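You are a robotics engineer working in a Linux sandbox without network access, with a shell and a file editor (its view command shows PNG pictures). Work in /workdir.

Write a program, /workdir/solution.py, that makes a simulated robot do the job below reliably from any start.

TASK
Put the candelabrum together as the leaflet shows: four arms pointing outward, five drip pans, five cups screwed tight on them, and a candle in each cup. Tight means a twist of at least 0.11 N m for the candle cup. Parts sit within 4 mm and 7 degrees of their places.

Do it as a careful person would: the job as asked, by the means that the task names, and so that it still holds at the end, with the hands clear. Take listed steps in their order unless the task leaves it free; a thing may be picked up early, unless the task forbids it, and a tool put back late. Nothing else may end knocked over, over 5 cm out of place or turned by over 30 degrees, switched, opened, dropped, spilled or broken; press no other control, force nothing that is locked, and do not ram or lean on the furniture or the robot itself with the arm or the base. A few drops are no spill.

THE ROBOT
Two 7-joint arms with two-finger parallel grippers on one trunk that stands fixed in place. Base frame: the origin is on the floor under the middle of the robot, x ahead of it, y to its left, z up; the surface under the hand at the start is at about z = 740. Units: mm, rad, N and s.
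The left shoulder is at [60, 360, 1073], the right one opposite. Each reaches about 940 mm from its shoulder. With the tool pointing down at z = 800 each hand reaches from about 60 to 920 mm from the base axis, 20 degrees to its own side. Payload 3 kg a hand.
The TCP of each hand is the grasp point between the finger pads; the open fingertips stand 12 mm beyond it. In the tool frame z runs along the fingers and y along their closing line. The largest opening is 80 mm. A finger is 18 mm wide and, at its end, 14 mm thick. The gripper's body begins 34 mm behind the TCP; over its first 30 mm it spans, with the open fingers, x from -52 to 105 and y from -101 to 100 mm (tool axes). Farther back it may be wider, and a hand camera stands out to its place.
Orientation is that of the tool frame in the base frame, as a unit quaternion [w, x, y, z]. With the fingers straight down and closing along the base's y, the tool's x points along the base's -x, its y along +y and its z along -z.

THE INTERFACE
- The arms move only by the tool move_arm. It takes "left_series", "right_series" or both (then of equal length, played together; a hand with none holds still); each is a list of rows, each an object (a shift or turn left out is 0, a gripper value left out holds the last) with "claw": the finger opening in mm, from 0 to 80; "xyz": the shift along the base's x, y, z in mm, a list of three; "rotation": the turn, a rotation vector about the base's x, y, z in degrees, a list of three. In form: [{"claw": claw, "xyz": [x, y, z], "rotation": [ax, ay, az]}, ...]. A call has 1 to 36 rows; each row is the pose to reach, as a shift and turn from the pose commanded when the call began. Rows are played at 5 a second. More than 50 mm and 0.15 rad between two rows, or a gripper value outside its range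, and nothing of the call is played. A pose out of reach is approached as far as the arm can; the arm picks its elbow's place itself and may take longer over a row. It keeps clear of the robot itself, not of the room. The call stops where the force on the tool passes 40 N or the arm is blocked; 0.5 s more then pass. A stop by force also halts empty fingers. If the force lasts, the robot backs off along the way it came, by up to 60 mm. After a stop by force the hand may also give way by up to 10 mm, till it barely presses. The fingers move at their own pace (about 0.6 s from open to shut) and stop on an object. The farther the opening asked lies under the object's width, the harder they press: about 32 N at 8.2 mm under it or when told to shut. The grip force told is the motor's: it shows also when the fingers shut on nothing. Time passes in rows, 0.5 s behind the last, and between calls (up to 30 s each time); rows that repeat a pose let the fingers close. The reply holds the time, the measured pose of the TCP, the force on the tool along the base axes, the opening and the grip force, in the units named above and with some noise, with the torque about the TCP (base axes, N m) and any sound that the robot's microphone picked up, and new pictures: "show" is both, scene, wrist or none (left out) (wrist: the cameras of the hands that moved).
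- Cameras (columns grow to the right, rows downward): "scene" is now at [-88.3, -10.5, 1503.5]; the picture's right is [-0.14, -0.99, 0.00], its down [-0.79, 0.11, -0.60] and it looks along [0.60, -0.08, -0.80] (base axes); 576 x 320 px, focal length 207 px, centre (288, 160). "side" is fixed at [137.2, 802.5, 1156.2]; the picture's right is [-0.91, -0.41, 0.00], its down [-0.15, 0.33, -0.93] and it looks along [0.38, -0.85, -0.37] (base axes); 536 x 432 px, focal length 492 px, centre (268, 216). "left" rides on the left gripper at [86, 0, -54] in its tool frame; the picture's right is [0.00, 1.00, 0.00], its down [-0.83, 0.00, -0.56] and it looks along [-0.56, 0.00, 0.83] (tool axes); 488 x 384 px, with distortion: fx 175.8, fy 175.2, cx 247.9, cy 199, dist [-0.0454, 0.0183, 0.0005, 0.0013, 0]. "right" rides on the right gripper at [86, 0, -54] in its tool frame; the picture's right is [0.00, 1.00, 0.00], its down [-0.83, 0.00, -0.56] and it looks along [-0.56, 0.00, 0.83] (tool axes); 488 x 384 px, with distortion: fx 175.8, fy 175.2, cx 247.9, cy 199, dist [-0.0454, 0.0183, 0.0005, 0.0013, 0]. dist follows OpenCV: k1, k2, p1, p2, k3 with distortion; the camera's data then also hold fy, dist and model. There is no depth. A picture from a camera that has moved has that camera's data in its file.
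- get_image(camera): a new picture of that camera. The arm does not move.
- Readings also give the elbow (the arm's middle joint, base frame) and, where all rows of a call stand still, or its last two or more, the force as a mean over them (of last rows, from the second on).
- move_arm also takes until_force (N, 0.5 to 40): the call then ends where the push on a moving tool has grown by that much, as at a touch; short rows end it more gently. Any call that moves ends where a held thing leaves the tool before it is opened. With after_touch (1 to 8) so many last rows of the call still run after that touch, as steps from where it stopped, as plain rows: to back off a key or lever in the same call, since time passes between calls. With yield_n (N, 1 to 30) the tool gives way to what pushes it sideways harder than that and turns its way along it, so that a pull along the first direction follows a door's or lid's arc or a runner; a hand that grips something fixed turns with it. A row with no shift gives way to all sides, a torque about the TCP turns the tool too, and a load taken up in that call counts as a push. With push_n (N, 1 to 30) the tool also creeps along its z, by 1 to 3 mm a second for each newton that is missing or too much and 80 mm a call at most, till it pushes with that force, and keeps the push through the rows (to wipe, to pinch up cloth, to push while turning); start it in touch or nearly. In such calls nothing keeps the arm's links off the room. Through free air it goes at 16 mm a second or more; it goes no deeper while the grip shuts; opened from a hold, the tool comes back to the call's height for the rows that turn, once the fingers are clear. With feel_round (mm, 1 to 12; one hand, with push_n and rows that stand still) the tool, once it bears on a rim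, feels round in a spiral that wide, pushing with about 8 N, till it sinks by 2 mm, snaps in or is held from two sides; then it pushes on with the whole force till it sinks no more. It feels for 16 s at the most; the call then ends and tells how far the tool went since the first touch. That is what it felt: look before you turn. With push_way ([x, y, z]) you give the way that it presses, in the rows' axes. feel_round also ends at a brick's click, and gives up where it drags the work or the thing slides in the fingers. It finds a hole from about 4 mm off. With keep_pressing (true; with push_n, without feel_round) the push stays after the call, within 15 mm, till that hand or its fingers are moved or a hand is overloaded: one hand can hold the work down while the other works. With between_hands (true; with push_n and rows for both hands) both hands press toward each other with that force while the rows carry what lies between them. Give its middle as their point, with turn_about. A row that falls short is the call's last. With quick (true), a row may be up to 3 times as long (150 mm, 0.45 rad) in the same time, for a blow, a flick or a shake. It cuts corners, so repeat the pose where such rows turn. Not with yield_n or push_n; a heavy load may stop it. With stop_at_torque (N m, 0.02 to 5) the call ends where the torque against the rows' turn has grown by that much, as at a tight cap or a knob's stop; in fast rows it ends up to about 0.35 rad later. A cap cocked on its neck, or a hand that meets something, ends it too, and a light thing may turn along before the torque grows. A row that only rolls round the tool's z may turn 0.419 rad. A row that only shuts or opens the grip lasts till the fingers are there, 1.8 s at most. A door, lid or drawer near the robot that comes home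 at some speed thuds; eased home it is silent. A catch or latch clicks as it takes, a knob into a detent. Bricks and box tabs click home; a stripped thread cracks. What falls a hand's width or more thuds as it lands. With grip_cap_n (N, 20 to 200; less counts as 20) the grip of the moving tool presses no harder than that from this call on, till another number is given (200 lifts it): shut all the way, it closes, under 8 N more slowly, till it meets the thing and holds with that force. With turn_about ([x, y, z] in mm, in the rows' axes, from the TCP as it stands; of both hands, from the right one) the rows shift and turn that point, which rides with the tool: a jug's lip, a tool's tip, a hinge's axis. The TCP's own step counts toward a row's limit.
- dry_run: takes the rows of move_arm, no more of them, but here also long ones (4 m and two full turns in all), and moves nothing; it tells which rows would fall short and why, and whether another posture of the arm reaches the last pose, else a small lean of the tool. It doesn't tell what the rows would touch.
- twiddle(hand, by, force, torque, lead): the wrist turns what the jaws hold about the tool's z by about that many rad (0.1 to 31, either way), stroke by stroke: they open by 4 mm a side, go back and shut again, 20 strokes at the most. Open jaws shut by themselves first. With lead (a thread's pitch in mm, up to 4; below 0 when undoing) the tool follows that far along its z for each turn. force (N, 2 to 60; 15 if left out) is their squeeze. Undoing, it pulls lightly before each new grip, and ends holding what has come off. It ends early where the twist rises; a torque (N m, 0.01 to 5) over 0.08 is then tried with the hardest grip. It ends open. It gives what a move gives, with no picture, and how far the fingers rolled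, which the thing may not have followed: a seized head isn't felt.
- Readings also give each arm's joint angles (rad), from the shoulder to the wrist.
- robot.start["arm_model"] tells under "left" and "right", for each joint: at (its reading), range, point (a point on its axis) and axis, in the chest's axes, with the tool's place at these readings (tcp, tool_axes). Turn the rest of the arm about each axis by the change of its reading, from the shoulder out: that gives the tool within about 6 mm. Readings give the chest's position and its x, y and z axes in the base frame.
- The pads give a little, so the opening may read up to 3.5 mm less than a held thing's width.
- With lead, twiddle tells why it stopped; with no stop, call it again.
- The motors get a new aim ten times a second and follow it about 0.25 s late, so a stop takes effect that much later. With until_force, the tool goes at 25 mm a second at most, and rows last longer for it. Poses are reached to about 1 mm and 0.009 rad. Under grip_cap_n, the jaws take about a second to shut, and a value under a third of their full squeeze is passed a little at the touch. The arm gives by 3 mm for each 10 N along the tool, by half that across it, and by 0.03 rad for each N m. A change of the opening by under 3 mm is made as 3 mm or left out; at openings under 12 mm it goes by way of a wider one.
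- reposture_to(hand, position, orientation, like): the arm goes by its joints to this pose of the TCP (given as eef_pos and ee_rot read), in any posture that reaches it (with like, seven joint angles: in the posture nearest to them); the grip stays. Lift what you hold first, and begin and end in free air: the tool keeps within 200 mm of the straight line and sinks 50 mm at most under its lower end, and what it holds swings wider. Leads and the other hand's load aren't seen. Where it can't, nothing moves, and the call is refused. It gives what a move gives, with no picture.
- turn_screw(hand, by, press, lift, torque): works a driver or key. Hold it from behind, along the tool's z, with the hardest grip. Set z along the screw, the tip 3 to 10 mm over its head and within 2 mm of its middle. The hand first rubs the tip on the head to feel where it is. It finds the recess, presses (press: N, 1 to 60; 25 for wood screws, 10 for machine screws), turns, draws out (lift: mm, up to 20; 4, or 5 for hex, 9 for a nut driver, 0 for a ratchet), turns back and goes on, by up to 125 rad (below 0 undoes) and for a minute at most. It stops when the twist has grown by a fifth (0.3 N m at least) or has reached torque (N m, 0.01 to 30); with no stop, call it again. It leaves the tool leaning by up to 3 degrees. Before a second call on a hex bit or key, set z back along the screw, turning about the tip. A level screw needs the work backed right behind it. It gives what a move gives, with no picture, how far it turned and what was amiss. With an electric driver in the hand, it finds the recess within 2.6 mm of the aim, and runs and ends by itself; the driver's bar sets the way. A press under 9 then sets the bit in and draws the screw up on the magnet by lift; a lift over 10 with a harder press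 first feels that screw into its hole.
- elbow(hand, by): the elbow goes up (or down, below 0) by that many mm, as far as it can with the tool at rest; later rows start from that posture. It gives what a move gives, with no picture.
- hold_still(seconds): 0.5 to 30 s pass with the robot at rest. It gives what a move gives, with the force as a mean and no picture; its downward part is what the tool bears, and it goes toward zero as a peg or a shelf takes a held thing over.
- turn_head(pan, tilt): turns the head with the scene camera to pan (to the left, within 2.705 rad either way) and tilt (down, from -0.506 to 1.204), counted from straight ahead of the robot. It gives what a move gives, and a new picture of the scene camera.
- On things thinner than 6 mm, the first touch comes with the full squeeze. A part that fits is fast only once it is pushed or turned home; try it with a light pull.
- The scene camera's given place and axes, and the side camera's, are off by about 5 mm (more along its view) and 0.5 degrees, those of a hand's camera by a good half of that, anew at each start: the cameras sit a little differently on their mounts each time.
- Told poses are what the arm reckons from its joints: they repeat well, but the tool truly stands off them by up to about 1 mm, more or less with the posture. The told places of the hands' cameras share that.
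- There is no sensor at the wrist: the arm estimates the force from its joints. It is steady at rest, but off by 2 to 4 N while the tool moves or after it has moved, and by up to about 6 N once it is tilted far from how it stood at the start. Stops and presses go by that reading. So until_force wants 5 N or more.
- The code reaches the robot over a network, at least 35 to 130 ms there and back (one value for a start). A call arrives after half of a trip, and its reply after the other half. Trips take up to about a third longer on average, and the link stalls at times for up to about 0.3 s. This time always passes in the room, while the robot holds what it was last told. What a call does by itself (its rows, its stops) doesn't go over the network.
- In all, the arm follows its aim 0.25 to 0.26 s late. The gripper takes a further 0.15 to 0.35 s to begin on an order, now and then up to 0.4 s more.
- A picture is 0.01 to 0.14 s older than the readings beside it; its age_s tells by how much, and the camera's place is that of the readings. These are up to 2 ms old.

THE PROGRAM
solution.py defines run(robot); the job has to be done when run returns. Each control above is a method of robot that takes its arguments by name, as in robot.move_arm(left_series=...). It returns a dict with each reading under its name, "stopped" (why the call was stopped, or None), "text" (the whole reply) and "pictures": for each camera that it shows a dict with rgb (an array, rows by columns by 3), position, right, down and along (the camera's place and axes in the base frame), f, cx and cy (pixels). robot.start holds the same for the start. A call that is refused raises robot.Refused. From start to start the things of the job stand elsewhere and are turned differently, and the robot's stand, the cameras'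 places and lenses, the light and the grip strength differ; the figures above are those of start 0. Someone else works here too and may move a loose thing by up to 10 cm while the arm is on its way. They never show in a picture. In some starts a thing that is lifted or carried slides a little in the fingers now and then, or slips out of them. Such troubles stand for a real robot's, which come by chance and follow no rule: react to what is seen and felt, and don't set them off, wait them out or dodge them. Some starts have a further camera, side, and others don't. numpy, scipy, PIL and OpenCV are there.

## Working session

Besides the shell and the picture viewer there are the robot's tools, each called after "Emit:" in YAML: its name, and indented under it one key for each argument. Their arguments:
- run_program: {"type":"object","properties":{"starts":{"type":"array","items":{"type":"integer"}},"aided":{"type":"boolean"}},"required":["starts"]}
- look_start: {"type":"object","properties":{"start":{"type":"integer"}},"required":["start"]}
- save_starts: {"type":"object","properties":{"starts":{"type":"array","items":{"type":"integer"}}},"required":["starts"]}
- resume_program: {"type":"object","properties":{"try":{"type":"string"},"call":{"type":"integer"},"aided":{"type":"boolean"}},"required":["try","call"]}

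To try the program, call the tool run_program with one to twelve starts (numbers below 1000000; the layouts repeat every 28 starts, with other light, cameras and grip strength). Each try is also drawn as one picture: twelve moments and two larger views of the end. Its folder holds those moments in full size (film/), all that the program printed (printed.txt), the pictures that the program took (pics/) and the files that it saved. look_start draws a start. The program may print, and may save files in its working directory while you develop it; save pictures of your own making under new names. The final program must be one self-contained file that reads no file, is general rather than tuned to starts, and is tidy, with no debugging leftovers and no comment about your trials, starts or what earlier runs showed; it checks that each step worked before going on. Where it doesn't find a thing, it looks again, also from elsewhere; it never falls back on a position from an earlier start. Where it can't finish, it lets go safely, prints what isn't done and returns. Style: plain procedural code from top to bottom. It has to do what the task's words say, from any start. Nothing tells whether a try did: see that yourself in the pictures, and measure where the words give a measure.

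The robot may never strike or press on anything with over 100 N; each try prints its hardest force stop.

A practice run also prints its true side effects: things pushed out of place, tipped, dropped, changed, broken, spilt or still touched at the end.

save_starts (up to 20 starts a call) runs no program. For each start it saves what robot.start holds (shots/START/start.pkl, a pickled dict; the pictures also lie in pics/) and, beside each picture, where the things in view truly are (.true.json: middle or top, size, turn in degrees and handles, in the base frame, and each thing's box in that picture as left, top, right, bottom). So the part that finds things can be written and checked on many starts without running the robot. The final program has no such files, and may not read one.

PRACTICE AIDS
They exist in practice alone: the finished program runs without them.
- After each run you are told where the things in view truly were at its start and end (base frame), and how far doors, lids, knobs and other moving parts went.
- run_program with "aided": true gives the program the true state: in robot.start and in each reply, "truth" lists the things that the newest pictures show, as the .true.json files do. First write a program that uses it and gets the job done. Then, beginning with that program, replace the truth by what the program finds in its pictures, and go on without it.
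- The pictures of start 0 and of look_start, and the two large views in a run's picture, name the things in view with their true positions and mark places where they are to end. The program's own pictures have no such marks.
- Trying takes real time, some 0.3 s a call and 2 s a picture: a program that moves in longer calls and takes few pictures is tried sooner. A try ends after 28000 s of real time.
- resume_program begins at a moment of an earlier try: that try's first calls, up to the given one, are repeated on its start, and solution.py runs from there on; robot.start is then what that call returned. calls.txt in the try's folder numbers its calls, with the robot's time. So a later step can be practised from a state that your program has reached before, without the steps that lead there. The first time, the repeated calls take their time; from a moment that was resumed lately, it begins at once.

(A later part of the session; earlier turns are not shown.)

```bash
cd /workdir && ls && ls src dev runs && cat src/a_head.py src/b_shapes.py
```

```text
dev
pics
runs
shots
solution.py
src
start0
view
dev:
a.py
b.py
c.py
cam.py
core.py
lib0.py
mont.py
shapefit.py
sidefit.py

runs:
003_start0
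004_start0
005_start0
006_start1
007_start0
007_start1
007_start2
007_start3
007_start4
007_start5
007_start6
007_start7
007_start8
007_start9

src:
a_head.py
b_shapes.py
c_vision.py
d_find.py
"""Puts the candelabrum together: four arms, five drip pans, five cups, five candles.

Lengths are in mm and angles in degrees. A pose is a 4 x 4 matrix in the base frame.
A thing is a dict with its kind and its pose; `job` holds all that is known so far.
"""
import cv2
import numpy as np
from scipy.spatial import cKDTree
from scipy.spatial.transform import Rotation

TABLE = 740.0
UP = np.array([0.0, 0.0, 1.0])
HANDS = ("left", "right")
SIDE = {"left": 1, "right": -1}


# ---------------------------------------------------------------- poses

def turn(x=0.0, y=0.0, z=0.0):
    """The pose that turns by this rotation vector."""
    pose = np.eye(4)
    pose[:3, :3] = cv2.Rodrigues(np.radians([x, y, z], dtype=float))[0]
    return pose


def shift(x=0.0, y=0.0, z=0.0):
    pose = np.eye(4)
    pose[:3, 3] = x, y, z
    return pose


def inverse(pose):
    return np.linalg.inv(pose)


def apply(pose, points):
    return np.asarray(points, float) @ pose[:3, :3].T + pose[:3, 3]


def length(vectors):
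    return np.linalg.norm(vectors, axis=-1)


def unit(vectors):
    return vectors / np.maximum(length(vectors), 1e-9)[..., None]


def heading(vector):
    return np.degrees(np.arctan2(vector[1], vector[0]))


def wrap(angle):
    return (angle + 180) % 360 - 180


def turn_between(first, second):
    """The rotation vector, in base axes, that takes the first pose's turn to the second's."""
    return Rotation.from_matrix(second[:3, :3] @ first[:3, :3].T).as_rotvec(degrees=True)


def slant(pose):
    """How far the z axis of a pose leans from upright."""
    return np.degrees(np.arccos(np.clip(pose[2, 2], -1, 1)))


# ---------------------------------------------------------------- shapes

BLOCK_TOP = 82.0        # the face of the foot that has the sockets
SOCKET_OUT = 21.0
PEG_LENGTH = 20.0
ARM_SEAT = (88.0, 0.0, 34.0)    # the collar that bears a pan, on an arm and on the foot
FOOT_SEAT = (0.0, 0.0, 123.0)
STUD_HEIGHT = 12.0
PAN_FLOOR = 3.0
CUP_FLOOR = 14.0
CUP_HEIGHT = 32.0
ARM_PATH = [(6, 29), (22, 32), (39, 22.3), (61, 7.2), (78.5, 6.8), (86.7, 16.7), (88, 26)]


def lathe(profile, at=(0, 0, 0), sides=32):
    """Rings of a turned piece from (radius, height) pairs, listed upward on its outside."""
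    angle = np.arange(sides) * 2 * np.pi / sides
    return np.array([np.c_[r * np.cos(angle), r * np.sin(angle), np.full(sides, z)] for r, z in profile]) + at


def prism(sections):
    """Rings of a piece from rectangular sections (x from, x to, y from, y to, z), closed at its ends."""
    rings = np.array([[(x1, y1, z), (x0, y1, z), (x0, y0, z), (x1, y0, z)] for x0, x1, y0, y1, z in sections], float)
    return np.array([0 * rings[0] + rings[0].mean(0), *rings, 0 * rings[0] + rings[-1].mean(0)])


def square(profile, at=(0, 0, 0)):
    return prism([(-half, half, -half, half, z) for half, z in profile]) + at


def tube(path, radius, sides=20):
    """Rings of a bent tube from (x, z) points along its middle."""
    middle = np.array([(x, 0, z) for x, z in path], float)
    ahead = unit(np.diff(middle, axis=0))
    ahead = unit(np.vstack([ahead[:1], ahead]) + np.vstack([ahead, ahead[-1:]]))
    angle = np.arange(sides)[:, None] * 2 * np.pi / sides
    across = np.array([0.0, 1.0, 0.0])
    return np.array([m + radius * (np.cos(angle) * across + np.sin(angle) * np.cross(a, across))
                     for m, a in zip(middle, ahead)])


def make_shape(pieces, spacing=1.5):
    """Triangles of these pieces, and points along their edges with the two faces that meet there."""
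    triangles, edges = [], []
    for rings in pieces:
        onward = np.roll(rings, -1, axis=1)
        normal = unit(np.cross(onward[1:] - rings[:-1], rings[1:] - onward[:-1]))
        triangles += [np.stack([rings[:-1], onward[:-1], onward[1:]], 2).reshape(-1, 3, 3),
                      np.stack([rings[:-1], onward[1:], rings[1:]], 2).reshape(-1, 3, 3)]
        edges += [np.stack([rings[1:-1], onward[1:-1], normal[:-1], normal[1:]], 2).reshape(-1, 4, 3),
                  np.stack([rings[:-1], rings[1:], normal, np.roll(normal, 1, axis=1)], 2).reshape(-1, 4, 3)]
    edges = np.vstack(edges)
    edges = edges[length(edges[:, 1] - edges[:, 0]) > 0.2]
    span = edges[:, 1] - edges[:, 0]
    count = np.ceil(length(span) / spacing).astype(int)
    of = np.repeat(np.arange(len(edges)), count)
    along = np.concatenate([(np.arange(n) + 0.5) / n for n in count])
    points = edges[of, 0] + along[:, None] * span[of]
    return {"pieces": pieces, "triangles": np.vstack(triangles), "points": points, "tangents": unit(span)[of],
            "lengths": (length(span) / count)[of], "faces": edges[of, 2:],
            "sharp": (edges[of, 2] * edges[of, 3]).sum(1) < 0.5,
            "cloud": points[np.unique(np.round(points / 4), axis=0, return_index=True)[1]]}


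def collar_and_stud(seat):
    return lathe([(0, -9), (5.5, -9), (11, -4), (11, 0), (3, 0), (3, 11), (2, STUD_HEIGHT), (0, STUD_HEIGHT)], seat)


def fingers_shape(gap):
    """Both fingers and the gripper's body in the tool frame, a little oversize."""
    pieces = [prism([(-32, 32, -105, 105, -75), (-22, 22, -105, 105, -33)])]
    sections = [(13, 8, 44, -36), (13, 8, 32, -22), (10, 7, 16, -7), (10, -0.5, 16, -6.5), (10, -0.5, 15, 13)]
    for side in (1, -1):
        pieces.append(prism([(-x, x, *sorted([side * (gap / 2 + a), side * (gap / 2 + b)]), z)
                             for x, a, b, z in sections]))
    return make_shape(pieces, 50)


SHAPES = {
    "foot": make_shape([
        lathe([(0, 0), (62, 0), (62, 7), (20, 16), (8, 28), (13, 34), (13, 46), (8, 53), (8, 60)], sides=64),
        square([(31, 60), (31, BLOCK_TOP)]),
        lathe([(8, BLOCK_TOP), (8, 102), (10.5, 107), (6, 118)]),
        collar_and_stud(FOOT_SEAT),
        *[square([(5, 0), (5, 0.1)], apply(turn(z=a), (SOCKET_OUT, 0, BLOCK_TOP)))[1:] for a in (0, 90, 180, 270)]]),
    "arm": make_shape([
        square([(4, 0), (5, 1.3), (5, PEG_LENGTH), (6.8, PEG_LENGTH), (6.8, 36)]),
        tube(ARM_PATH, 5.4),
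        collar_and_stud(ARM_SEAT)]),
    "pan": make_shape([
        lathe([(3.4, 0), (24.5, 0), (24.5, 12), (22, 12), (22, PAN_FLOOR), (3.4, PAN_FLOOR), (3.4, 0)], sides=48)]),
    "cup": make_shape([
        lathe([(3.3, 10), (3.3, 0), (12, 0), (12, 2.5), (9, 6), (9, 8.8), (13.5, 12.8), (14.7, CUP_HEIGHT),
               (10.6, CUP_HEIGHT), (10.6, CUP_FLOOR), (0, CUP_FLOOR)])]),
    "candle": make_shape([lathe([(0, 0), (9, 0), (10, 3), (10, 80), (3, 90), (0, 90)])]),
    "leaflet": make_shape([prism([(0, 4, -210, 210, 0), (148, 152, -210, 210, 257)])], 6),
}
COLOURS = {"foot": "brass", "arm": "brass", "pan": "pale", "cup": "brass", "candle": "pale", "leaflet": "paper"}
# The ways in which each kind can rest on the table, the upright one first.
RESTS = {
    "foot": [np.eye(4)],
    "leaflet": [np.eye(4)],
    "arm": [turn(y=2)] + [shift(z=4.6) @ turn(y=-0.6) @ turn(x=side * 79) for side in (1, -1)],
    "pan": [np.eye(4), shift(z=12) @ turn(x=180)],
    "cup": [np.eye(4), shift(z=CUP_HEIGHT) @ turn(x=180), shift(-16, 0, 14) @ turn(y=90)],
    "candle": [shift(z=5), shift(-45, 0, 10) @ turn(y=90)],
}
```

```bash
cd /workdir && cat src/c_vision.py src/d_find.py
```

```text
# ---------------------------------------------------------------- pictures

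GAMMA = 1.0


def ramp(values, low, high):
    return np.clip((values - low) / (high - low), 0, 1)


def make_view(picture, tool, gap, camera):
    """An undistorted hand picture, with maps of what is table, brass, wood and pale in it.

    `camera` holds what has been learnt about this camera: the table's tint and its mount's error."""
    lens = np.array([[picture["f"], 0, picture["cx"]], [0, picture.get("fy", picture["f"]), picture["cy"]], [0, 0, 1]])
    size = picture["rgb"].shape[1::-1]
    maps = cv2.initUndistortRectifyMap(lens, np.array(picture.get("dist", np.zeros(5))), None, lens, size, cv2.CV_32F)
    rgb = cv2.remap(picture["rgb"].astype(np.float32), *maps, cv2.INTER_CUBIC, borderMode=cv2.BORDER_REPLICATE)
    light = cv2.GaussianBlur((np.maximum(rgb, 0) / 255) ** GAMMA, (0, 0), 0.5)
    rgb = np.maximum(cv2.GaussianBlur(rgb, (0, 0), 0.6), 0)
    tint = -np.diff(np.log(rgb + 6), axis=2)
    if "tint" not in camera:
        lit = tint[rgb[..., 1] > 40]
        camera["tint"] = np.median(lit[lit[:, 0] < np.percentile(lit[:, 0], 5) + 0.12], axis=0)
    red, yellow = np.moveaxis(tint - camera["tint"], 2, 0)
    other = ramp(red + 0.4 * np.maximum(yellow, 0), 0.1, 0.2)
    brass = ramp(yellow - 0.6 * np.clip(red, 0.2, 0.7), 0.0, 0.16)
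    wood = (1 - brass) * ramp(red + yellow, 0.55, 0.7)
    told = np.eye(4)
    told[:3] = np.column_stack([picture[name] for name in ("right", "down", "along", "position")])
    return {"rgb": rgb, "lens": lens, "size": size, "told": told, "camera": camera, "tool": tool,
            "fingers": (fingers_shape(gap), tool), "table": 1 - other, "brass": brass, "wood": wood,
            "pale": other * (1 - brass - wood), "paper": other, "light": light}


def camera_pose(view):
    return view["told"] @ view["camera"]["error"]


def project(view, points):
    """Pixels and depths of points given in the base frame."""
    seen = apply(inverse(camera_pose(view)), points)
    depth = np.maximum(seen[..., 2], 5.0)
    return seen[..., :2] / depth[..., None] * np.diag(view["lens"])[:2] + view["lens"][:2, 2], depth


def in_picture(view, pixels, margin=4):
    return ((pixels > margin) & (pixels < np.array(view["size"]) - 1 - margin)).all(-1)


def silhouette(view, bodies):
    """The mask that these (shape, pose) pairs cover in the picture."""
    mask = np.zeros(view["size"][::-1], np.uint8)
    for shape, pose in bodies:
        for rings in shape["pieces"]:
            pixels, depth = project(view, apply(pose, rings))
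            pixels = np.round(8 * pixels).astype(np.int32)
            for i in range(len(rings) - 1):
                if depth[i:i + 2].max() > 10:
                    cv2.fillConvexPoly(mask, cv2.convexHull(pixels[i:i + 2].reshape(-1, 2)), 1, shift=3)
    return mask


def grown(mask, pixels):
    return cv2.dilate(mask, cv2.getStructuringElement(cv2.MORPH_ELLIPSE, (2 * pixels + 1,) * 2))


def hidden(view, points, bodies):
    """Which of the points lie behind one of the bodies."""
    eye = camera_pose(view)[:3, 3]
    rays = (points - eye).astype(np.float32)
    slack = (1 - 0.8 / length(rays))[:, None]
    behind = np.zeros(len(points), bool)
    for shape, pose in bodies:
        a, b, c = np.moveaxis(apply(pose, shape["triangles"]) - eye, 1, 0)
        normal = np.cross(b - a, c - a)
        offset = (normal * a).sum(1)
        front = offset < -1e-6
        a, b, c, normal, offset = (v[front].astype(np.float32) for v in (a, b, c, normal, offset))
        hit = slack * (rays @ normal.T) < offset
        for one, two in ((a, b), (b, c), (c, a)):
            hit &= rays @ np.cross(one, two - one).T <= 0
        behind |= hit.any(1)
    return behind


def visible_edges(view, shape, pose, others):
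    """Points on the outline and the sharp edges that this view shows, with picture normals and weights."""
    towards = unit(apply(inverse(pose), camera_pose(view)[:3, 3]) - shape["points"])
    facing = (shape["faces"] * towards[:, None]).sum(2) > 0
    keep = np.flatnonzero((facing[:, 0] != facing[:, 1]) | (shape["sharp"] & facing.any(1)))
    points = apply(pose, shape["points"][keep])
    pixels, depth = project(view, points)
    along = project(view, points + 0.1 * shape["tangents"][keep] @ pose[:3, :3].T)[0] - pixels
    weight = np.minimum(10 * length(along) * shape["lengths"][keep], 3.0)
    good = in_picture(view, pixels) & (depth > 20) & ~hidden(view, points, [(shape, pose), view["fingers"], *others])
    return points[good], unit(along[good])[:, ::-1] * (1, -1), weight[good]


def small_move(change):
    return shift(*change[:3]) @ turn(*change[3:])


def edge_evidence(views, shape, pose, frame, others, offsets):
    """For each visible edge point: the picture's edge strength at these offsets across it, its weight,
    and how far it moves for a small move of the thing (in `frame`) or of the camera on its mount."""
    strengths, weights, slopes = [np.zeros((0, len(offsets)))], [np.zeros(0)], [np.zeros((0, 12))]
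    for view in views:
        points, across, weight = visible_edges(view, shape, pose, others)
        if not len(points):
            continue
        pixels = project(view, points)[0]
        lines = [(pixels[:, None] + (offsets[:, None] + side) * across[:, None]).astype(np.float32)
                 for side in (-0.6, 0.6)]
        before, after = (cv2.remap(view["light"], line, None, cv2.INTER_CUBIC, borderMode=cv2.BORDER_REPLICATE)
                         for line in lines)
        moves = [axes @ small_move(sign * 0.1 * step) @ inverse(axes)
                 for axes, sign in ((frame, 1), (camera_pose(view), -1)) for step in np.eye(6)]
        slopes.append(np.column_stack([10 * ((project(view, apply(move, points))[0] - pixels) * across).sum(1)
                                       for move in moves]))
        step = after - before
        step = cv2.GaussianBlur(length(step - 0.6 * step.mean(2, keepdims=True)), (5, 1), 1.2)
        peak = (step > np.roll(step, 1, 1)) & (step >= np.roll(step, -1, 1))
        peak[:, [0, -1]] = False
        contrast = step / (length(after + before) + 0.06)
        strengths.append(peak * contrast ** 2 / (contrast ** 2 + 0.025 ** 2))
        weights.append(weight)
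    return np.vstack(strengths), np.concatenate(weights), np.vstack(slopes)


def best_jump(reward, offsets, slope, start, width):
    """The change, in units of the prior's spread, that lays the most edge points on picture edges."""
    random = np.random.default_rng(0)
    rows = np.arange(len(reward))[:, None]
    best = np.zeros((1, slope.shape[1]))
    for scale in (1.0, 0.5, 0.25, 0.12, 0.06):
        trial = best[random.integers(len(best), size=700)] + width * scale * random.normal(size=(700, best.shape[1]))
        trial = np.vstack([best, trial])
        column = np.round((slope @ trial.T - offsets[0]) / (offsets[1] - offsets[0])).astype(int)
        score = reward[rows, np.clip(column, 0, len(offsets) - 1)].sum(0) - 0.5 * ((start + trial) ** 2).sum(1)
        best = trial[np.argsort(-score)[:25]]
    return best[0]


def fit(views, kind, pose, spread, others=(), frame=None, mount=(0, 0)):
    """Moves a thing's pose till its edges lie on the edges in the pictures.

    `spread` is the doubt in its shift and turn along the axes of `frame` (its own if left out).
    With `mount`, the doubt in the camera's shift and turn, that camera's error is corrected too.
    Returns the pose and the share of the visible edges that were met."""
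    frame = pose if frame is None else frame
    doubt = np.r_[spread, np.repeat(mount, 3)].astype(float)
    free = doubt > 0
    camera = views[0]["camera"]
    first, error = pose, camera["error"]
    state, change, met = np.zeros(free.sum()), np.zeros(12), 0.0
    for reach, width in ((14, 1.0), (6, 0.3), (3, 0)):
        offsets = np.arange(-reach, reach + 0.01, 0.25)
        peaks, weight, slope = edge_evidence(views, SHAPES[kind], pose, pose @ inverse(first) @ frame, others, offsets)
        if weight.sum() < 15:
            return first, 0.0
        slope = slope[:, free] * doubt[free]
        step = np.zeros(len(state))
        if width:
            reward = 10 * cv2.GaussianBlur(peaks, (25, 1), 4, borderType=cv2.BORDER_CONSTANT)
            every = max(1, len(weight) // 600)
            step = best_jump((np.minimum(reward, 1) * weight[:, None])[::every] * every, offsets, slope[::every],
                             state, width)
        for tolerance in (1.0, 0.8, 0.6, 0.6):
            pull = peaks * np.exp(-0.5 * ((offsets - (slope @ step)[:, None]) / tolerance) ** 2)
            trust = weight * pull.max(1)
            step = np.linalg.solve(slope.T @ (slope * trust[:, None]) + np.eye(len(state)),
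                                   slope.T @ (trust * offsets[pull.argmax(1)]) - state)
        state += step
        change[free] = state * doubt[free]
        pose = frame @ small_move(change[:6]) @ inverse(frame) @ first
        camera["error"] = error @ small_move(change[6:])
        met = trust.sum() / weight.sum()
    return pose, met


# ---------------------------------------------------------------- finding things on the table

def body(thing):
    return SHAPES[thing["kind"]], thing["pose"]


def cloud(thing):
    return apply(thing["pose"], SHAPES[thing["kind"]]["cloud"])


def middle(thing):
    points = cloud(thing)
    return (points.min(0) + points.max(0)) / 2


def table_grid(low, high, step):
    x, y = np.meshgrid(np.arange(low[0], high[0], step), np.arange(low[1], high[1], step))
    return np.c_[x.ravel(), y.ravel(), np.full(x.size, TABLE)]


def colour_maps(views, colour, known):
    """Each view's map of a colour, not a number where the hand or a known thing covers it."""
    return [np.where(grown(silhouette(view, [view["fingers"], *map(body, known)]), 2), np.nan, view[colour])
            for view in views]


def colour_at(views, maps, points):
    """The mean and the least value that the maps show at these points; near views count more."""
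    total, weights, least = np.zeros(points.shape[:-1]), np.zeros(points.shape[:-1]), np.full(points.shape[:-1], np.nan)
    for view, values in zip(views, maps):
        pixels = project(view, points)[0]
        inside = in_picture(view, pixels)
        pixels = np.where(inside[..., None], pixels + 0.5, 0).astype(int)
        value = np.where(inside, values[pixels[..., 1], pixels[..., 0]], np.nan)
        weight = np.isfinite(value) / ((points - view["told"][:3, 3]) ** 2).sum(-1)
        total, weights, least = total + weight * np.nan_to_num(value), weights + weight, np.fmin(least, value)
    return np.where(weights > 0, total / np.maximum(weights, 1e-12), 0.3), np.nan_to_num(least, nan=0.3)


def thinned(points, count):
    """So many of the points, spread out evenly."""
    chosen, gap = [0], length(points - points[0])
    while len(chosen) < count:
        chosen.append(gap.argmax())
        gap = np.minimum(gap, length(points - points[chosen[-1]]))
    return points[chosen]


def probe_points(kind, rest):
    """Points inside a thing that rests in this way, and points close beside it."""
    if kind == "leaflet":
        inner = [(0.58 * z + 6, y, z) for z in (3, 30, 80) for y in np.linspace(-202, 202, 7)]
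        outer = [(-8, y, 0) for y in np.linspace(-202, 202, 7)] + [(x, y, 0) for x in (5, 15, 30) for y in (-218, 218)]
        return np.array(inner), np.array(outer)
    skin = apply(rest, SHAPES[kind]["cloud"])
    core = np.array([skin[near].mean(0) for near in cKDTree(skin).query_ball_point(skin, 12)])
    around = table_grid(skin.min(0) - 12, skin.max(0) + 12, 1.5)[:, :2]
    gap = cKDTree(skin[:, :2]).query(around)[0]
    beyond = length(around) > 20 if kind == "pan" else length(around) > 62 if kind == "foot" else True
    around = around[(gap > 6) & (gap < 8) & beyond & (length(around) > 8)]
    nearest = cKDTree(skin[:, :2]).query(around, 4)[1]
    return thinned(core, 30), thinned(np.c_[around, skin[nearest, 2].mean(1)], 24)


def candidates(views, maps, kind, rest, spots, count):
    """Rough poses, among these spots, at which the colours agree with such a thing."""
    inner, outer = probe_points(kind, rest)
    yaws = range(0, 360, 8) if kind == "arm" else range(0, 360, 15) if abs(rest[2, 2]) < 0.5 else [0]
    yaws = {"foot": range(0, 90, 10), "leaflet": range(-45, 46, 3)}.get(kind, yaws)
    anchor = inner[np.argsort(length(inner[:, :2]))[:3]] if len(yaws) > 1 else inner[:6]
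    spots = spots[colour_at(views, maps, spots[:, None] + anchor)[0].mean(1) > 0.3]
    if not len(spots):
        return []
    scores = np.zeros((len(yaws), len(spots)))
    for score, yaw in zip(scores, yaws):
        likely = colour_at(views, maps, spots[:, None] + apply(turn(z=yaw), inner[:5]))[0].mean(1) > 0.35
        places = spots[likely, None]
        score[likely] = (colour_at(views, maps, places + apply(turn(z=yaw), inner))[0].mean(1)
                         - colour_at(views, maps, places + apply(turn(z=yaw), outer))[1].mean(1))
    poses = []
    while len(poses) < count and scores.max() > 0.35:
        i, j = np.unravel_index(scores.argmax(), scores.shape)
        poses.append(shift(*spots[j]) @ turn(z=yaws[i]) @ rest)
        scores[np.ix_(abs(wrap(np.array(yaws) - yaws[i])) < 50, length(spots - spots[j]) < 25)] = 0
    return poses


def nearest_views(views, kind, pose, count=3):
    """The views that show this thing largest and least cut off."""
    points = apply(pose, SHAPES[kind]["cloud"][::12])
    worth = []
    for view in views:
        seen = in_picture(view, project(view, points)[0]) & ~hidden(view, points, [view["fingers"]])
        worth.append(seen.mean() ** 3 / length(points.mean(0) - view["told"][:3, 3]))
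    return [views[i] for i in np.argsort(worth)[::-1][:count]]


def colour_match(views, kind, pose, known):
    """How well this thing's colour fills its outline and stays within it: 1 at best."""
    fill, spill = [np.zeros(0)], [np.zeros(1)]
    for view in views:
        mask = silhouette(view, [(SHAPES[kind], pose)])
        free = grown(silhouette(view, [view["fingers"], *map(body, known)]), 1) == 0
        band = int(np.clip(1200 / length(pose[:3, 3] - view["told"][:3, 3]), 3, 9))
        fill.append(view[COLOURS[kind]][(mask > 0) & free])
        spill.append(view[COLOURS[kind]][(grown(mask, band + 1) > grown(mask, 1)) & free])
    fill = np.concatenate(fill)
    return fill.mean() - np.concatenate(spill).mean() if len(fill) > 25 else 0.0


def settle(views, kind, pose, known, doubt=1.0):
    """A thing that rests on the table, its pose fitted to the pictures and rated."""
    views = nearest_views(views, kind, pose)
    lying = abs(pose[2, 2]) < 0.5
    height = 0 if kind in ("foot", "leaflet") else 4 if kind == "arm" or lying else 1.5
    spin = 8 if kind == "foot" else 3 if kind in ("arm", "leaflet") else 8 if lying else 0
    frame = shift(*middle({"kind": kind, "pose": pose}))
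    pose, met = fit(views, kind, pose, [3 * doubt, 3 * doubt, height, 0, 0, spin * doubt], list(map(body, known)), frame)
    return {"kind": kind, "pose": pose, "met": met, "match": colour_match(views, kind, pose, known)}


def overlap(one, two):
    if "leaflet" in (one["kind"], two["kind"]):
        leaflet, thing = (one, two) if one["kind"] == "leaflet" else (two, one)
        x, y, _ = apply(inverse(leaflet["pose"]), middle(thing))
        return x > 0 and abs(y) < 215
    small, large = sorted((cloud(one), cloud(two)), key=len)
    return (cKDTree(large).query(small)[0] < 6).mean() > 0.25


def find(views, wanted, known, low=(230, -820), high=(1010, 620), fallen=False):
    """The best things of the wanted kinds (kind: how many) in a stretch of the table, beside the known ones."""
    rated = []
    for kind, count in wanted.items():
        maps = colour_maps(views, COLOURS[kind], known)
        spots = table_grid(low, high, 8 if kind in ("foot", "leaflet") else 4)
        for rest in RESTS[kind] if fallen else RESTS[kind][:1]:
            for pose in candidates(views, maps, kind, rest, spots, 2 * count + 2):
                near = [other for other in known if length(middle(other) - pose[:3, 3]) < 220]
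                rated.append(settle(views, kind, pose, near))
    found = []
    for thing in sorted(rated, key=lambda thing: -thing["met"] - thing["match"]):
        room = sum(other["kind"] == thing["kind"] for other in found) < wanted[thing["kind"]]
        if room and believable(thing) and not any(overlap(thing, other) for other in known + found):
            found.append(thing)
    return found


def believable(thing):
    return thing["match"] > 0.45 and thing["met"] > 0.25
```

```bash
cd /workdir && cat dev/lib0.py dev/core.py dev/shapefit.py dev/c.py dev/mont.py; cat solution.py
```

```text
import numpy as np, cv2, pickle, time
from scipy.spatial.transform import Rotation as Rot
S={}
def pose(h):
    r=S['r']; q=r[h+'_ee_rot']
    return np.array(r[h+'_eef_pos'],float), Rot.from_quat([q[1],q[2],q[3],q[0]]).as_matrix()
def down(yaw,tilt=0):
    # yaw: direction in which the camera looks (deg); tilt: lean of fingers toward that direction
    return Rot.from_euler('z',yaw,degrees=True).as_matrix()@Rot.from_euler('y',-tilt,degrees=True).as_matrix()@np.diag([-1.,1,-1])
def brief(h,tag=''):
    r=S['r']; p,R=pose(h)
    print(tag,'t=%.1f'%r['time_s'],h[0],p,'yaw %.1f'%np.degrees(np.arctan2(-R[1,0],-R[0,0])),'F',r[h+'_wrist_force'],'T',r[h+'_wrist_torque'],'gap',r[h+'_finger_gap'],'gf',r[h+'_grasp_force'],'stop',r['stopped'])
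def go(h,p=None,R=None,claw=None,step=45,hold=0,**kw):
    robot=S['robot']
    p0,R0=pose(h)
    p=p0 if p is None else np.array(p,float); R=R0 if R is None else R
    rv=Rot.from_matrix(R@R0.T).as_rotvec()
    n=max(1,int(np.ceil(max(np.linalg.norm(p-p0)/step,np.linalg.norm(rv)/0.14))))
    if n+hold>36:
        go(h,(p+p0)/2,Rot.from_rotvec(rv/2).as_matrix()@R0,claw,step)
        return go(h,p,R,claw,step,hold,**kw)
    rows=[]
    for i in list(range(1,n+1))+[n]*hold:
        row={'xyz':((p-p0)*i/n).tolist(),'rotation':(np.degrees(rv)*i/n).tolist()}
        if claw is not None: row['claw']=claw
        rows.append(row)
    S['r']=robot.move_arm(**{h+'_series':rows},**kw)
    return S['r']
def snap(h,name):
    r=S['robot'].get_image(camera=h)
    pickle.dump(r,open(name+'.pkl','wb'))
    return r
def cam_at(h,c,R):
    go(h,np.array(c)-R@np.array([86,0,-54.]),R,hold=1)
def extra():
    print('   |',' | '.join(l for l in S['r']['text'].split('\n') if not l.startswith(('left_','right_','chest','head','time_s'))))
def fine(h,p,R,n=3):
    for i in range(n):
        go(h,p,R,hold=1); q,Q=pose(h); print('      err',np.round(q-p,2),np.round(np.degrees(Rot.from_matrix(Q@R.T).as_rotvec()),2))
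def rel(h,rows,**kw):
    S['r']=S['robot'].move_arm(**{h+'_series':[{'xyz':list(map(float,r))} for r in rows]},**kw); brief(h,str(kw)); extra()
def pick(h,p,R,op,name):
    p=np.array(p,float); q,_=pose(h)
    go(h,[q[0],q[1],max(q[2],980)])
    go(h,[p[0],p[1],980],R,claw=op)
    go(h,p+[0,0,50],R); go(h,p,R,step=15); fine(h,p,R,1)
    go(h,claw=0,hold=3); brief(h,'gripped '+name); snap(h,name+'_grip')
    go(h,p+[0,0,40],R,step=10); brief(h); go(h,[p[0],p[1],1000],R)
def truth(name,near):
    r=S['robot'].get_image(camera='side')
    for t in r['truth']:
        if name in t['name'] and np.hypot(*(np.array(t['centre'][:2])-near[:2]))<60: print('   TRUTH',t['name'],t['centre'],t['yaw'],t['tilt'],t['foot_top_z'])
def insert(h,p,R,above,name,push=10):
    p=np.array(p,float)
    go(h,[p[0],p[1],1000],R); go(h,p+[0,0,above+30],R); go(h,p+[0,0,above],R,step=10); fine(h,p+[0,0,above],R)
    snap(h,name+'_over'); truth(name,p)
    rel(h,[[0,0,-z] for z in np.arange(2,above+6,2)],until_force=7); truth(name,p)
    rel(h,[[0,0,0]]*3,push_n=push,feel_round=4,push_way=[0,0,-1]); truth(name,p); snap(h,name+'_in')
import glob,pickle,os,sys,time,json
for _f in sorted(glob.glob('/workdir/src/*.py')): exec(compile(open(_f).read(),_f,'exec'))
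np.set_printoptions(precision=2,suppress=True,linewidth=170)
def tool_from_cam(p):
    told=np.eye(4); told[:3]=np.column_stack([p[n] for n in ('right','down','along','position')])
    M=np.eye(4); M[:3]=np.column_stack([[0,1,0],[-0.8268,0,-0.5625],[-0.5625,0,0.8268],[86,0,-54]])
    return told@inverse(M)
def pk(f,gap,cam):
    r=pickle.load(open(f,'rb')); p=list(r['pictures'].values())[0]
    return make_view(p,tool_from_cam(p),gap,cam)
def ps(T):
    return '(%.2f %.2f %.2f yaw %.1f slant %.1f)'%(*T[:3,3],heading(T[:,0]),slant(T))
def draw(view,items,size=440,half=None,others=(),fingers=False,label=''):
    shp=lambda k:SHAPES[k] if isinstance(k,str) else k
    px=project(view,apply(items[0][1],shp(items[0][0])['cloud']))[0]
    px=np.clip(px,0,view['size'])
    c=(px.min(0)+px.max(0))/2; half=half or max((px.max(0)-px.min(0)).max()/2*1.15,15)
    s=size/(2*half); A=np.array([[s,0,size/2-s*c[0]],[0,s,size/2-s*c[1]]])
    im=np.clip(cv2.warpAffine(view['rgb'],A,(size,size),flags=cv2.INTER_CUBIC)*1.25,0,255).astype(np.uint8)[...,::-1].copy()
    for (k,T),col in zip(items,[(0,0,255),(255,0,0),(0,255,0),(255,0,255)]*9):
        P,_,w=visible_edges(view,shp(k),T,others)
        for u in project(view,P)[0]*s+A[:,2]: cv2.circle(im,tuple(int(round(x*4)) for x in u),3,col,-1,cv2.LINE_AA,2)
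    if fingers:
        m=cv2.warpAffine(silhouette(view,[view['fingers']]),A,(size,size),flags=cv2.INTER_NEAREST)
        cv2.drawContours(im,cv2.findContours(m,cv2.RETR_LIST,cv2.CHAIN_APPROX_NONE)[0],-1,(0,255,0),1)
    cv2.putText(im,label,(3,14),0,0.45,(255,255,255),1,cv2.LINE_AA)
    return im
def sheet(ims,cols,f='/workdir/view/a.png'):
    ims=list(ims)
    while len(ims)%cols: ims.append(ims[0]*0)
    cv2.imwrite(f,np.vstack([np.hstack(ims[i:i+cols]) for i in range(0,len(ims),cols)]))
def truth0(s):
    T={}
    for f in glob.glob(f'/workdir/shots/{s%28}/pics/*.true.json'):
        for t in json.load(open(f))['things']: T[(t['name'],tuple(t['centre']))]=t
    return list(T.values())
CEN={'arm':(46,0,23),'pan':(0,0,6),'cup':(0,0,16),'candle':(0,0,45)}
def terr(th,truth):
    c=apply(th['pose'],CEN[th['kind']]); L=[t for t in truth if t['name'].endswith(th['kind'])]
    t=min(L,key=lambda t:length(c-t['centre'])); e=c-t['centre']
    if length(e)>25: return None
    return np.r_[e,wrap(heading(th['pose'][:,0])-t['yaw']) if th['kind']=='arm' else 0]
exec(open('/workdir/dev/core.py').read())
def shapefit(build,par,groups,iters=10,tol0=2.5,sig=1.5):
    """groups: list of dict(views,T,spread,mount). par: dict"""
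    names=list(par); p0=np.array([par[n] for n in names],float)+1e-3*np.random.rand(len(names)); p=p0.copy()
    mk=lambda p:make_shape(build(**dict(zip(names,p))),1.4993)
    for g in groups: g['st']=np.zeros(12)
    for it in range(iters):
        tol=max(0.7,tol0*0.75**it)
        sh=mk(p); D=[]
        for e in np.eye(len(p)):
            D.append((mk(p+1e-7*e)['points']-sh['points'])/1e-7)
        tree=cKDTree(sh['points']); N=len(p)+12*len(groups); H=np.zeros((N,N)); b=np.zeros(N); off=np.arange(-8,8.01,.25); mets=[]
        for gi,g in enumerate(groups):
            T=g['T']; tt=ww=0
            for v in g['views']:
                st,w,sl=edge_evidence([v],sh,T,T,g.get('others',()),off)
                if not len(w): continue
                P,ac,_=visible_edges(v,sh,T,g.get('others',())); idx=tree.query(apply(inverse(T),P))[1]; px=project(v,P)[0]
                J=np.zeros((len(w),N))
                for k,d in enumerate(D): J[:,k]=((project(v,P+0.01*d[idx]@T[:3,:3].T)[0]-px)*ac).sum(1)*100
                J[:,len(p)+12*gi:len(p)+12*gi+12]=sl
                pull=st*np.exp(-.5*(off/tol)**2)
                tr=w*pull.max(1); H+=J.T@(J*tr[:,None]); b+=J.T@(tr*off[pull.argmax(1)]); tt+=tr.sum(); ww+=w.sum()
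            mets.append(tt/ww)
        s=np.r_[np.full(len(p),sig),np.concatenate([np.r_[g['spread'],np.repeat(g.get('mount',(0,0)),3)] for g in groups])]+1e-5
        x=np.r_[p-p0,np.concatenate([g['st'] for g in groups])]
        d=np.linalg.solve(H+np.diag(1/s**2),b-x/s**2); p+=d[:len(p)]
        for gi,g in enumerate(groups):
            e=d[len(p)+12*gi:][:12]; g['st']+=e; g['T']=g['T']@small_move(e[:6]); c=g['views'][0]['camera']; c['error']=c['error']@small_move(e[6:])
    print({n:round(float(x),2) for n,x in zip(names,p)},np.array(mets))
    for g in groups[:8]:
        c=g['views'][0]['camera']; print(ps(g['T']),c['error'][:3,3],turn_between(np.eye(4),c['error']))
    return mk(p)
def foot(R,h0,bh,b0,b1,so,sh,seat,cr,kr,k0,k1,ballr,ba0,ba1,stud):
    return [lathe([(0, 0), (R, 0), (R, h0), (20, 16), (8, 28), (8, 32), (ballr, ba0), (ballr, ba1), (8, 53), (8, b0)], sides=64),
        square([(bh, b0), (bh, b1)]),
        lathe([(cr, b1), (cr, k0-4), (kr, k0), (kr, k1), (6, 118)]),
        lathe([(0, -9), (5.5, -9), (11, -4), (11, 0), (3, 0), (3, stud-1), (2, stud), (0, stud)], (0,0,seat)),
        *[square([(sh, 0), (sh, 0.1)], apply(turn(z=a), (so, 0, b1)))[1:] for a in (0, 90, 180, 270)]]
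FOOT=dict(R=62,h0=5,bh=30,b0=58,b1=82,so=22,sh=5,seat=126,cr=7,kr=11,k0=104,k1=112,ballr=13,ba0=37,ba1=47,stud=12)
exec(open('/workdir/dev/core.py').read())
ims=[]
for s in map(int,sys.argv[1:]):
    cams={h:{'error':np.eye(4)} for h in HANDS}; V=[]
    for r in pickle.load(open(f'runs/007_start{s}/survey.pkl','rb'))[::-1]:
        for h in HANDS: p=r['pictures'][h]; V.append(make_view(p,tool_from_cam(p),80,cams[h]))
    t=time.time(); K=find(V,{'foot':1},[]); t1=time.time()
    c=K[0]['pose'][:3,3]; K+=find(V,{'leaflet':1},K,c[:2]+(150,-150),c[:2]+(400,150)); t2=time.time()
    F=find(V,{'arm':4,'pan':5,'cup':5,'candle':5},K); t3=time.time()
    print(s,[ps(k['pose'])+' %.2f %.2f'%(k['met'],k['match']) for k in K],'%.1f %.1f %.1f'%(t1-t,t2-t1,t3-t2))
    for kind in CEN:
        L=[f for f in F if f['kind']==kind]; E=[terr(f,truth0(s)) for f in L]
        print('  ',kind,len(L),'met',np.array([f['met'] for f in L]),'match',np.array([f['match'] for f in L]),'err',[None if e is None else round(float(length(e)),1) for e in E])
    ims.append(draw(V[3],[(f['kind'],f['pose']) for f in K+F],600,200))
sheet(ims[:3],3)
import sys,cv2,numpy as np,pickle
def load(f):
    if f.endswith('.pkl'):
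        r=pickle.load(open(f,'rb')); p=list(r['pictures'].values())[0]; return p['rgb'][:,:,::-1].copy()
    return cv2.imread(f)
if __name__=='__main__':
    out=sys.argv[1]; cols=int(sys.argv[2]); sc=float(sys.argv[3])
    args=sys.argv[4:]; crop=None
    if args[0].startswith('crop='): crop=[int(x) for x in args[0][5:].split(',')]; args=args[1:]
    ims=[]
    for f in args:
        im=load(f)
        if crop: im=im[crop[1]:crop[3],crop[0]:crop[2]]
        im=cv2.resize(im,None,fx=sc,fy=sc,interpolation=cv2.INTER_CUBIC)
        cv2.putText(im,f.split('/')[-1][:-4],(4,16),0,0.55,(0,0,255),2)
        ims.append(im)
    H=max(i.shape[0] for i in ims); W=max(i.shape[1] for i in ims)
    ims=[cv2.copyMakeBorder(i,0,H-i.shape[0],0,W-i.shape[1],cv2.BORDER_CONSTANT) for i in ims]
    while len(ims)%cols: ims.append(ims[0]*0)
    cv2.imwrite(out,np.vstack([np.hstack(ims[i:i+cols]) for i in range(0,len(ims),cols)]))
import numpy as np, cv2, pickle, time
from scipy.spatial.transform import Rotation as Rot
S={}
def pose(h):
    r=S['r']; q=r[h+'_ee_rot']
    return np.array(r[h+'_eef_pos'],float), Rot.from_quat([q[1],q[2],q[3],q[0]]).as_matrix()
def down(yaw,tilt=0):
    # yaw: direction in which the camera looks (deg); tilt: lean of fingers toward that direction
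    return Rot.from_euler('z',yaw,degrees=True).as_matrix()@Rot.from_euler('y',-tilt,degrees=True).as_matrix()@np.diag([-1.,1,-1])
def brief(h,tag=''):
    r=S['r']; p,R=pose(h)
    print(tag,'t=%.1f'%r['time_s'],h[0],p,'yaw %.1f'%np.degrees(np.arctan2(-R[1,0],-R[0,0])),'F',r[h+'_wrist_force'],'T',r[h+'_wrist_torque'],'gap',r[h+'_finger_gap'],'gf',r[h+'_grasp_force'],'stop',r['stopped'])
def go(h,p=None,R=None,claw=None,step=45,hold=0,**kw):
    robot=S['robot']
    p0,R0=pose(h)
    p=p0 if p is None else np.array(p,float); R=R0 if R is None else R
    rv=Rot.from_matrix(R@R0.T).as_rotvec()
    n=max(1,int(np.ceil(max(np.linalg.norm(p-p0)/step,np.linalg.norm(rv)/0.14))))
    if n+hold>36:
        go(h,(p+p0)/2,Rot.from_rotvec(rv/2).as_matrix()@R0,claw,step)
        return go(h,p,R,claw,step,hold,**kw)
    rows=[]
    for i in list(range(1,n+1))+[n]*hold:
        row={'xyz':((p-p0)*i/n).tolist(),'rotation':(np.degrees(rv)*i/n).tolist()}
        if claw is not None: row['claw']=claw
        rows.append(row)
    S['r']=robot.move_arm(**{h+'_series':rows},**kw)
    return S['r']
def snap(h,name):
    r=S['robot'].get_image(camera=h)
    pickle.dump(r,open(name+'.pkl','wb'))
    return r
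def cam_at(h,c,R):
    go(h,np.array(c)-R@np.array([86,0,-54.]),R,hold=1)
def extra():
    print('   |',' | '.join(l for l in S['r']['text'].split('\n') if not l.startswith(('left_','right_','chest','head','time_s'))))
def fine(h,p,R,n=3):
    for i in range(n):
        go(h,p,R,hold=1); q,Q=pose(h); print('      err',np.round(q-p,2),np.round(np.degrees(Rot.from_matrix(Q@R.T).as_rotvec()),2))
def rel(h,rows,**kw):
    S['r']=S['robot'].move_arm(**{h+'_series':[{'xyz':list(map(float,r))} for r in rows]},**kw); brief(h,str(kw)); extra()
def pick(h,p,R,op,name):
    p=np.array(p,float); q,_=pose(h)
    go(h,[q[0],q[1],max(q[2],980)])
    go(h,[p[0],p[1],980],R,claw=op)
    go(h,p+[0,0,50],R); go(h,p,R,step=15); fine(h,p,R,1)
    go(h,claw=0,hold=3); brief(h,'gripped '+name); snap(h,name+'_grip')
    go(h,p+[0,0,40],R,step=10); brief(h); go(h,[p[0],p[1],1000],R)
def truth(name,near):
    r=S['robot'].get_image(camera='side')
    for t in r['truth']:
        if name in t['name'] and np.hypot(*(np.array(t['centre'][:2])-near[:2]))<60: print('   TRUTH',t['name'],t['centre'],t['yaw'],t['tilt'],t['foot_top_z'])
def insert(h,p,R,above,name,push=10):
    p=np.array(p,float)
    go(h,[p[0],p[1],1000],R); go(h,p+[0,0,above+30],R); go(h,p+[0,0,above],R,step=10); fine(h,p+[0,0,above],R)
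    snap(h,name+'_over'); truth(name,p)
    rel(h,[[0,0,-z] for z in np.arange(2,above+6,2)],until_force=7); truth(name,p)
    rel(h,[[0,0,0]]*3,push_n=push,feel_round=4,push_way=[0,0,-1]); truth(name,p); snap(h,name+'_in')
def both(goal):
    ser={}; n=1
    for h,(p,R) in goal.items():
        p0,R0=pose(h); rv=Rot.from_matrix(R@R0.T).as_rotvec(); d=np.array(p)-p0
        ser[h]=(d,rv); n=max(n,int(np.ceil(max(np.linalg.norm(d)/45,np.linalg.norm(rv)/0.14))))
    S['r']=S['robot'].move_arm(show='wrist',**{h+'_series':[{'xyz':(d*min(1,i/n)).tolist(),'rotation':(np.degrees(rv)*min(1,i/n)).tolist()} for i in range(1,n+3)] for h,(d,rv) in ser.items()})
    return S['r']
def run(robot):
    S['robot']=robot; S['r']=robot.start
    out=[]
    for x,y in [(420,0),(420,320),(720,320),(720,0)]:
        out.append(both({'left':([x,y+40,1030],down(0,-30)),'right':([x,y-540,1030],down(0,-30))}))
    pickle.dump(out,open('survey.pkl','wb'))
```

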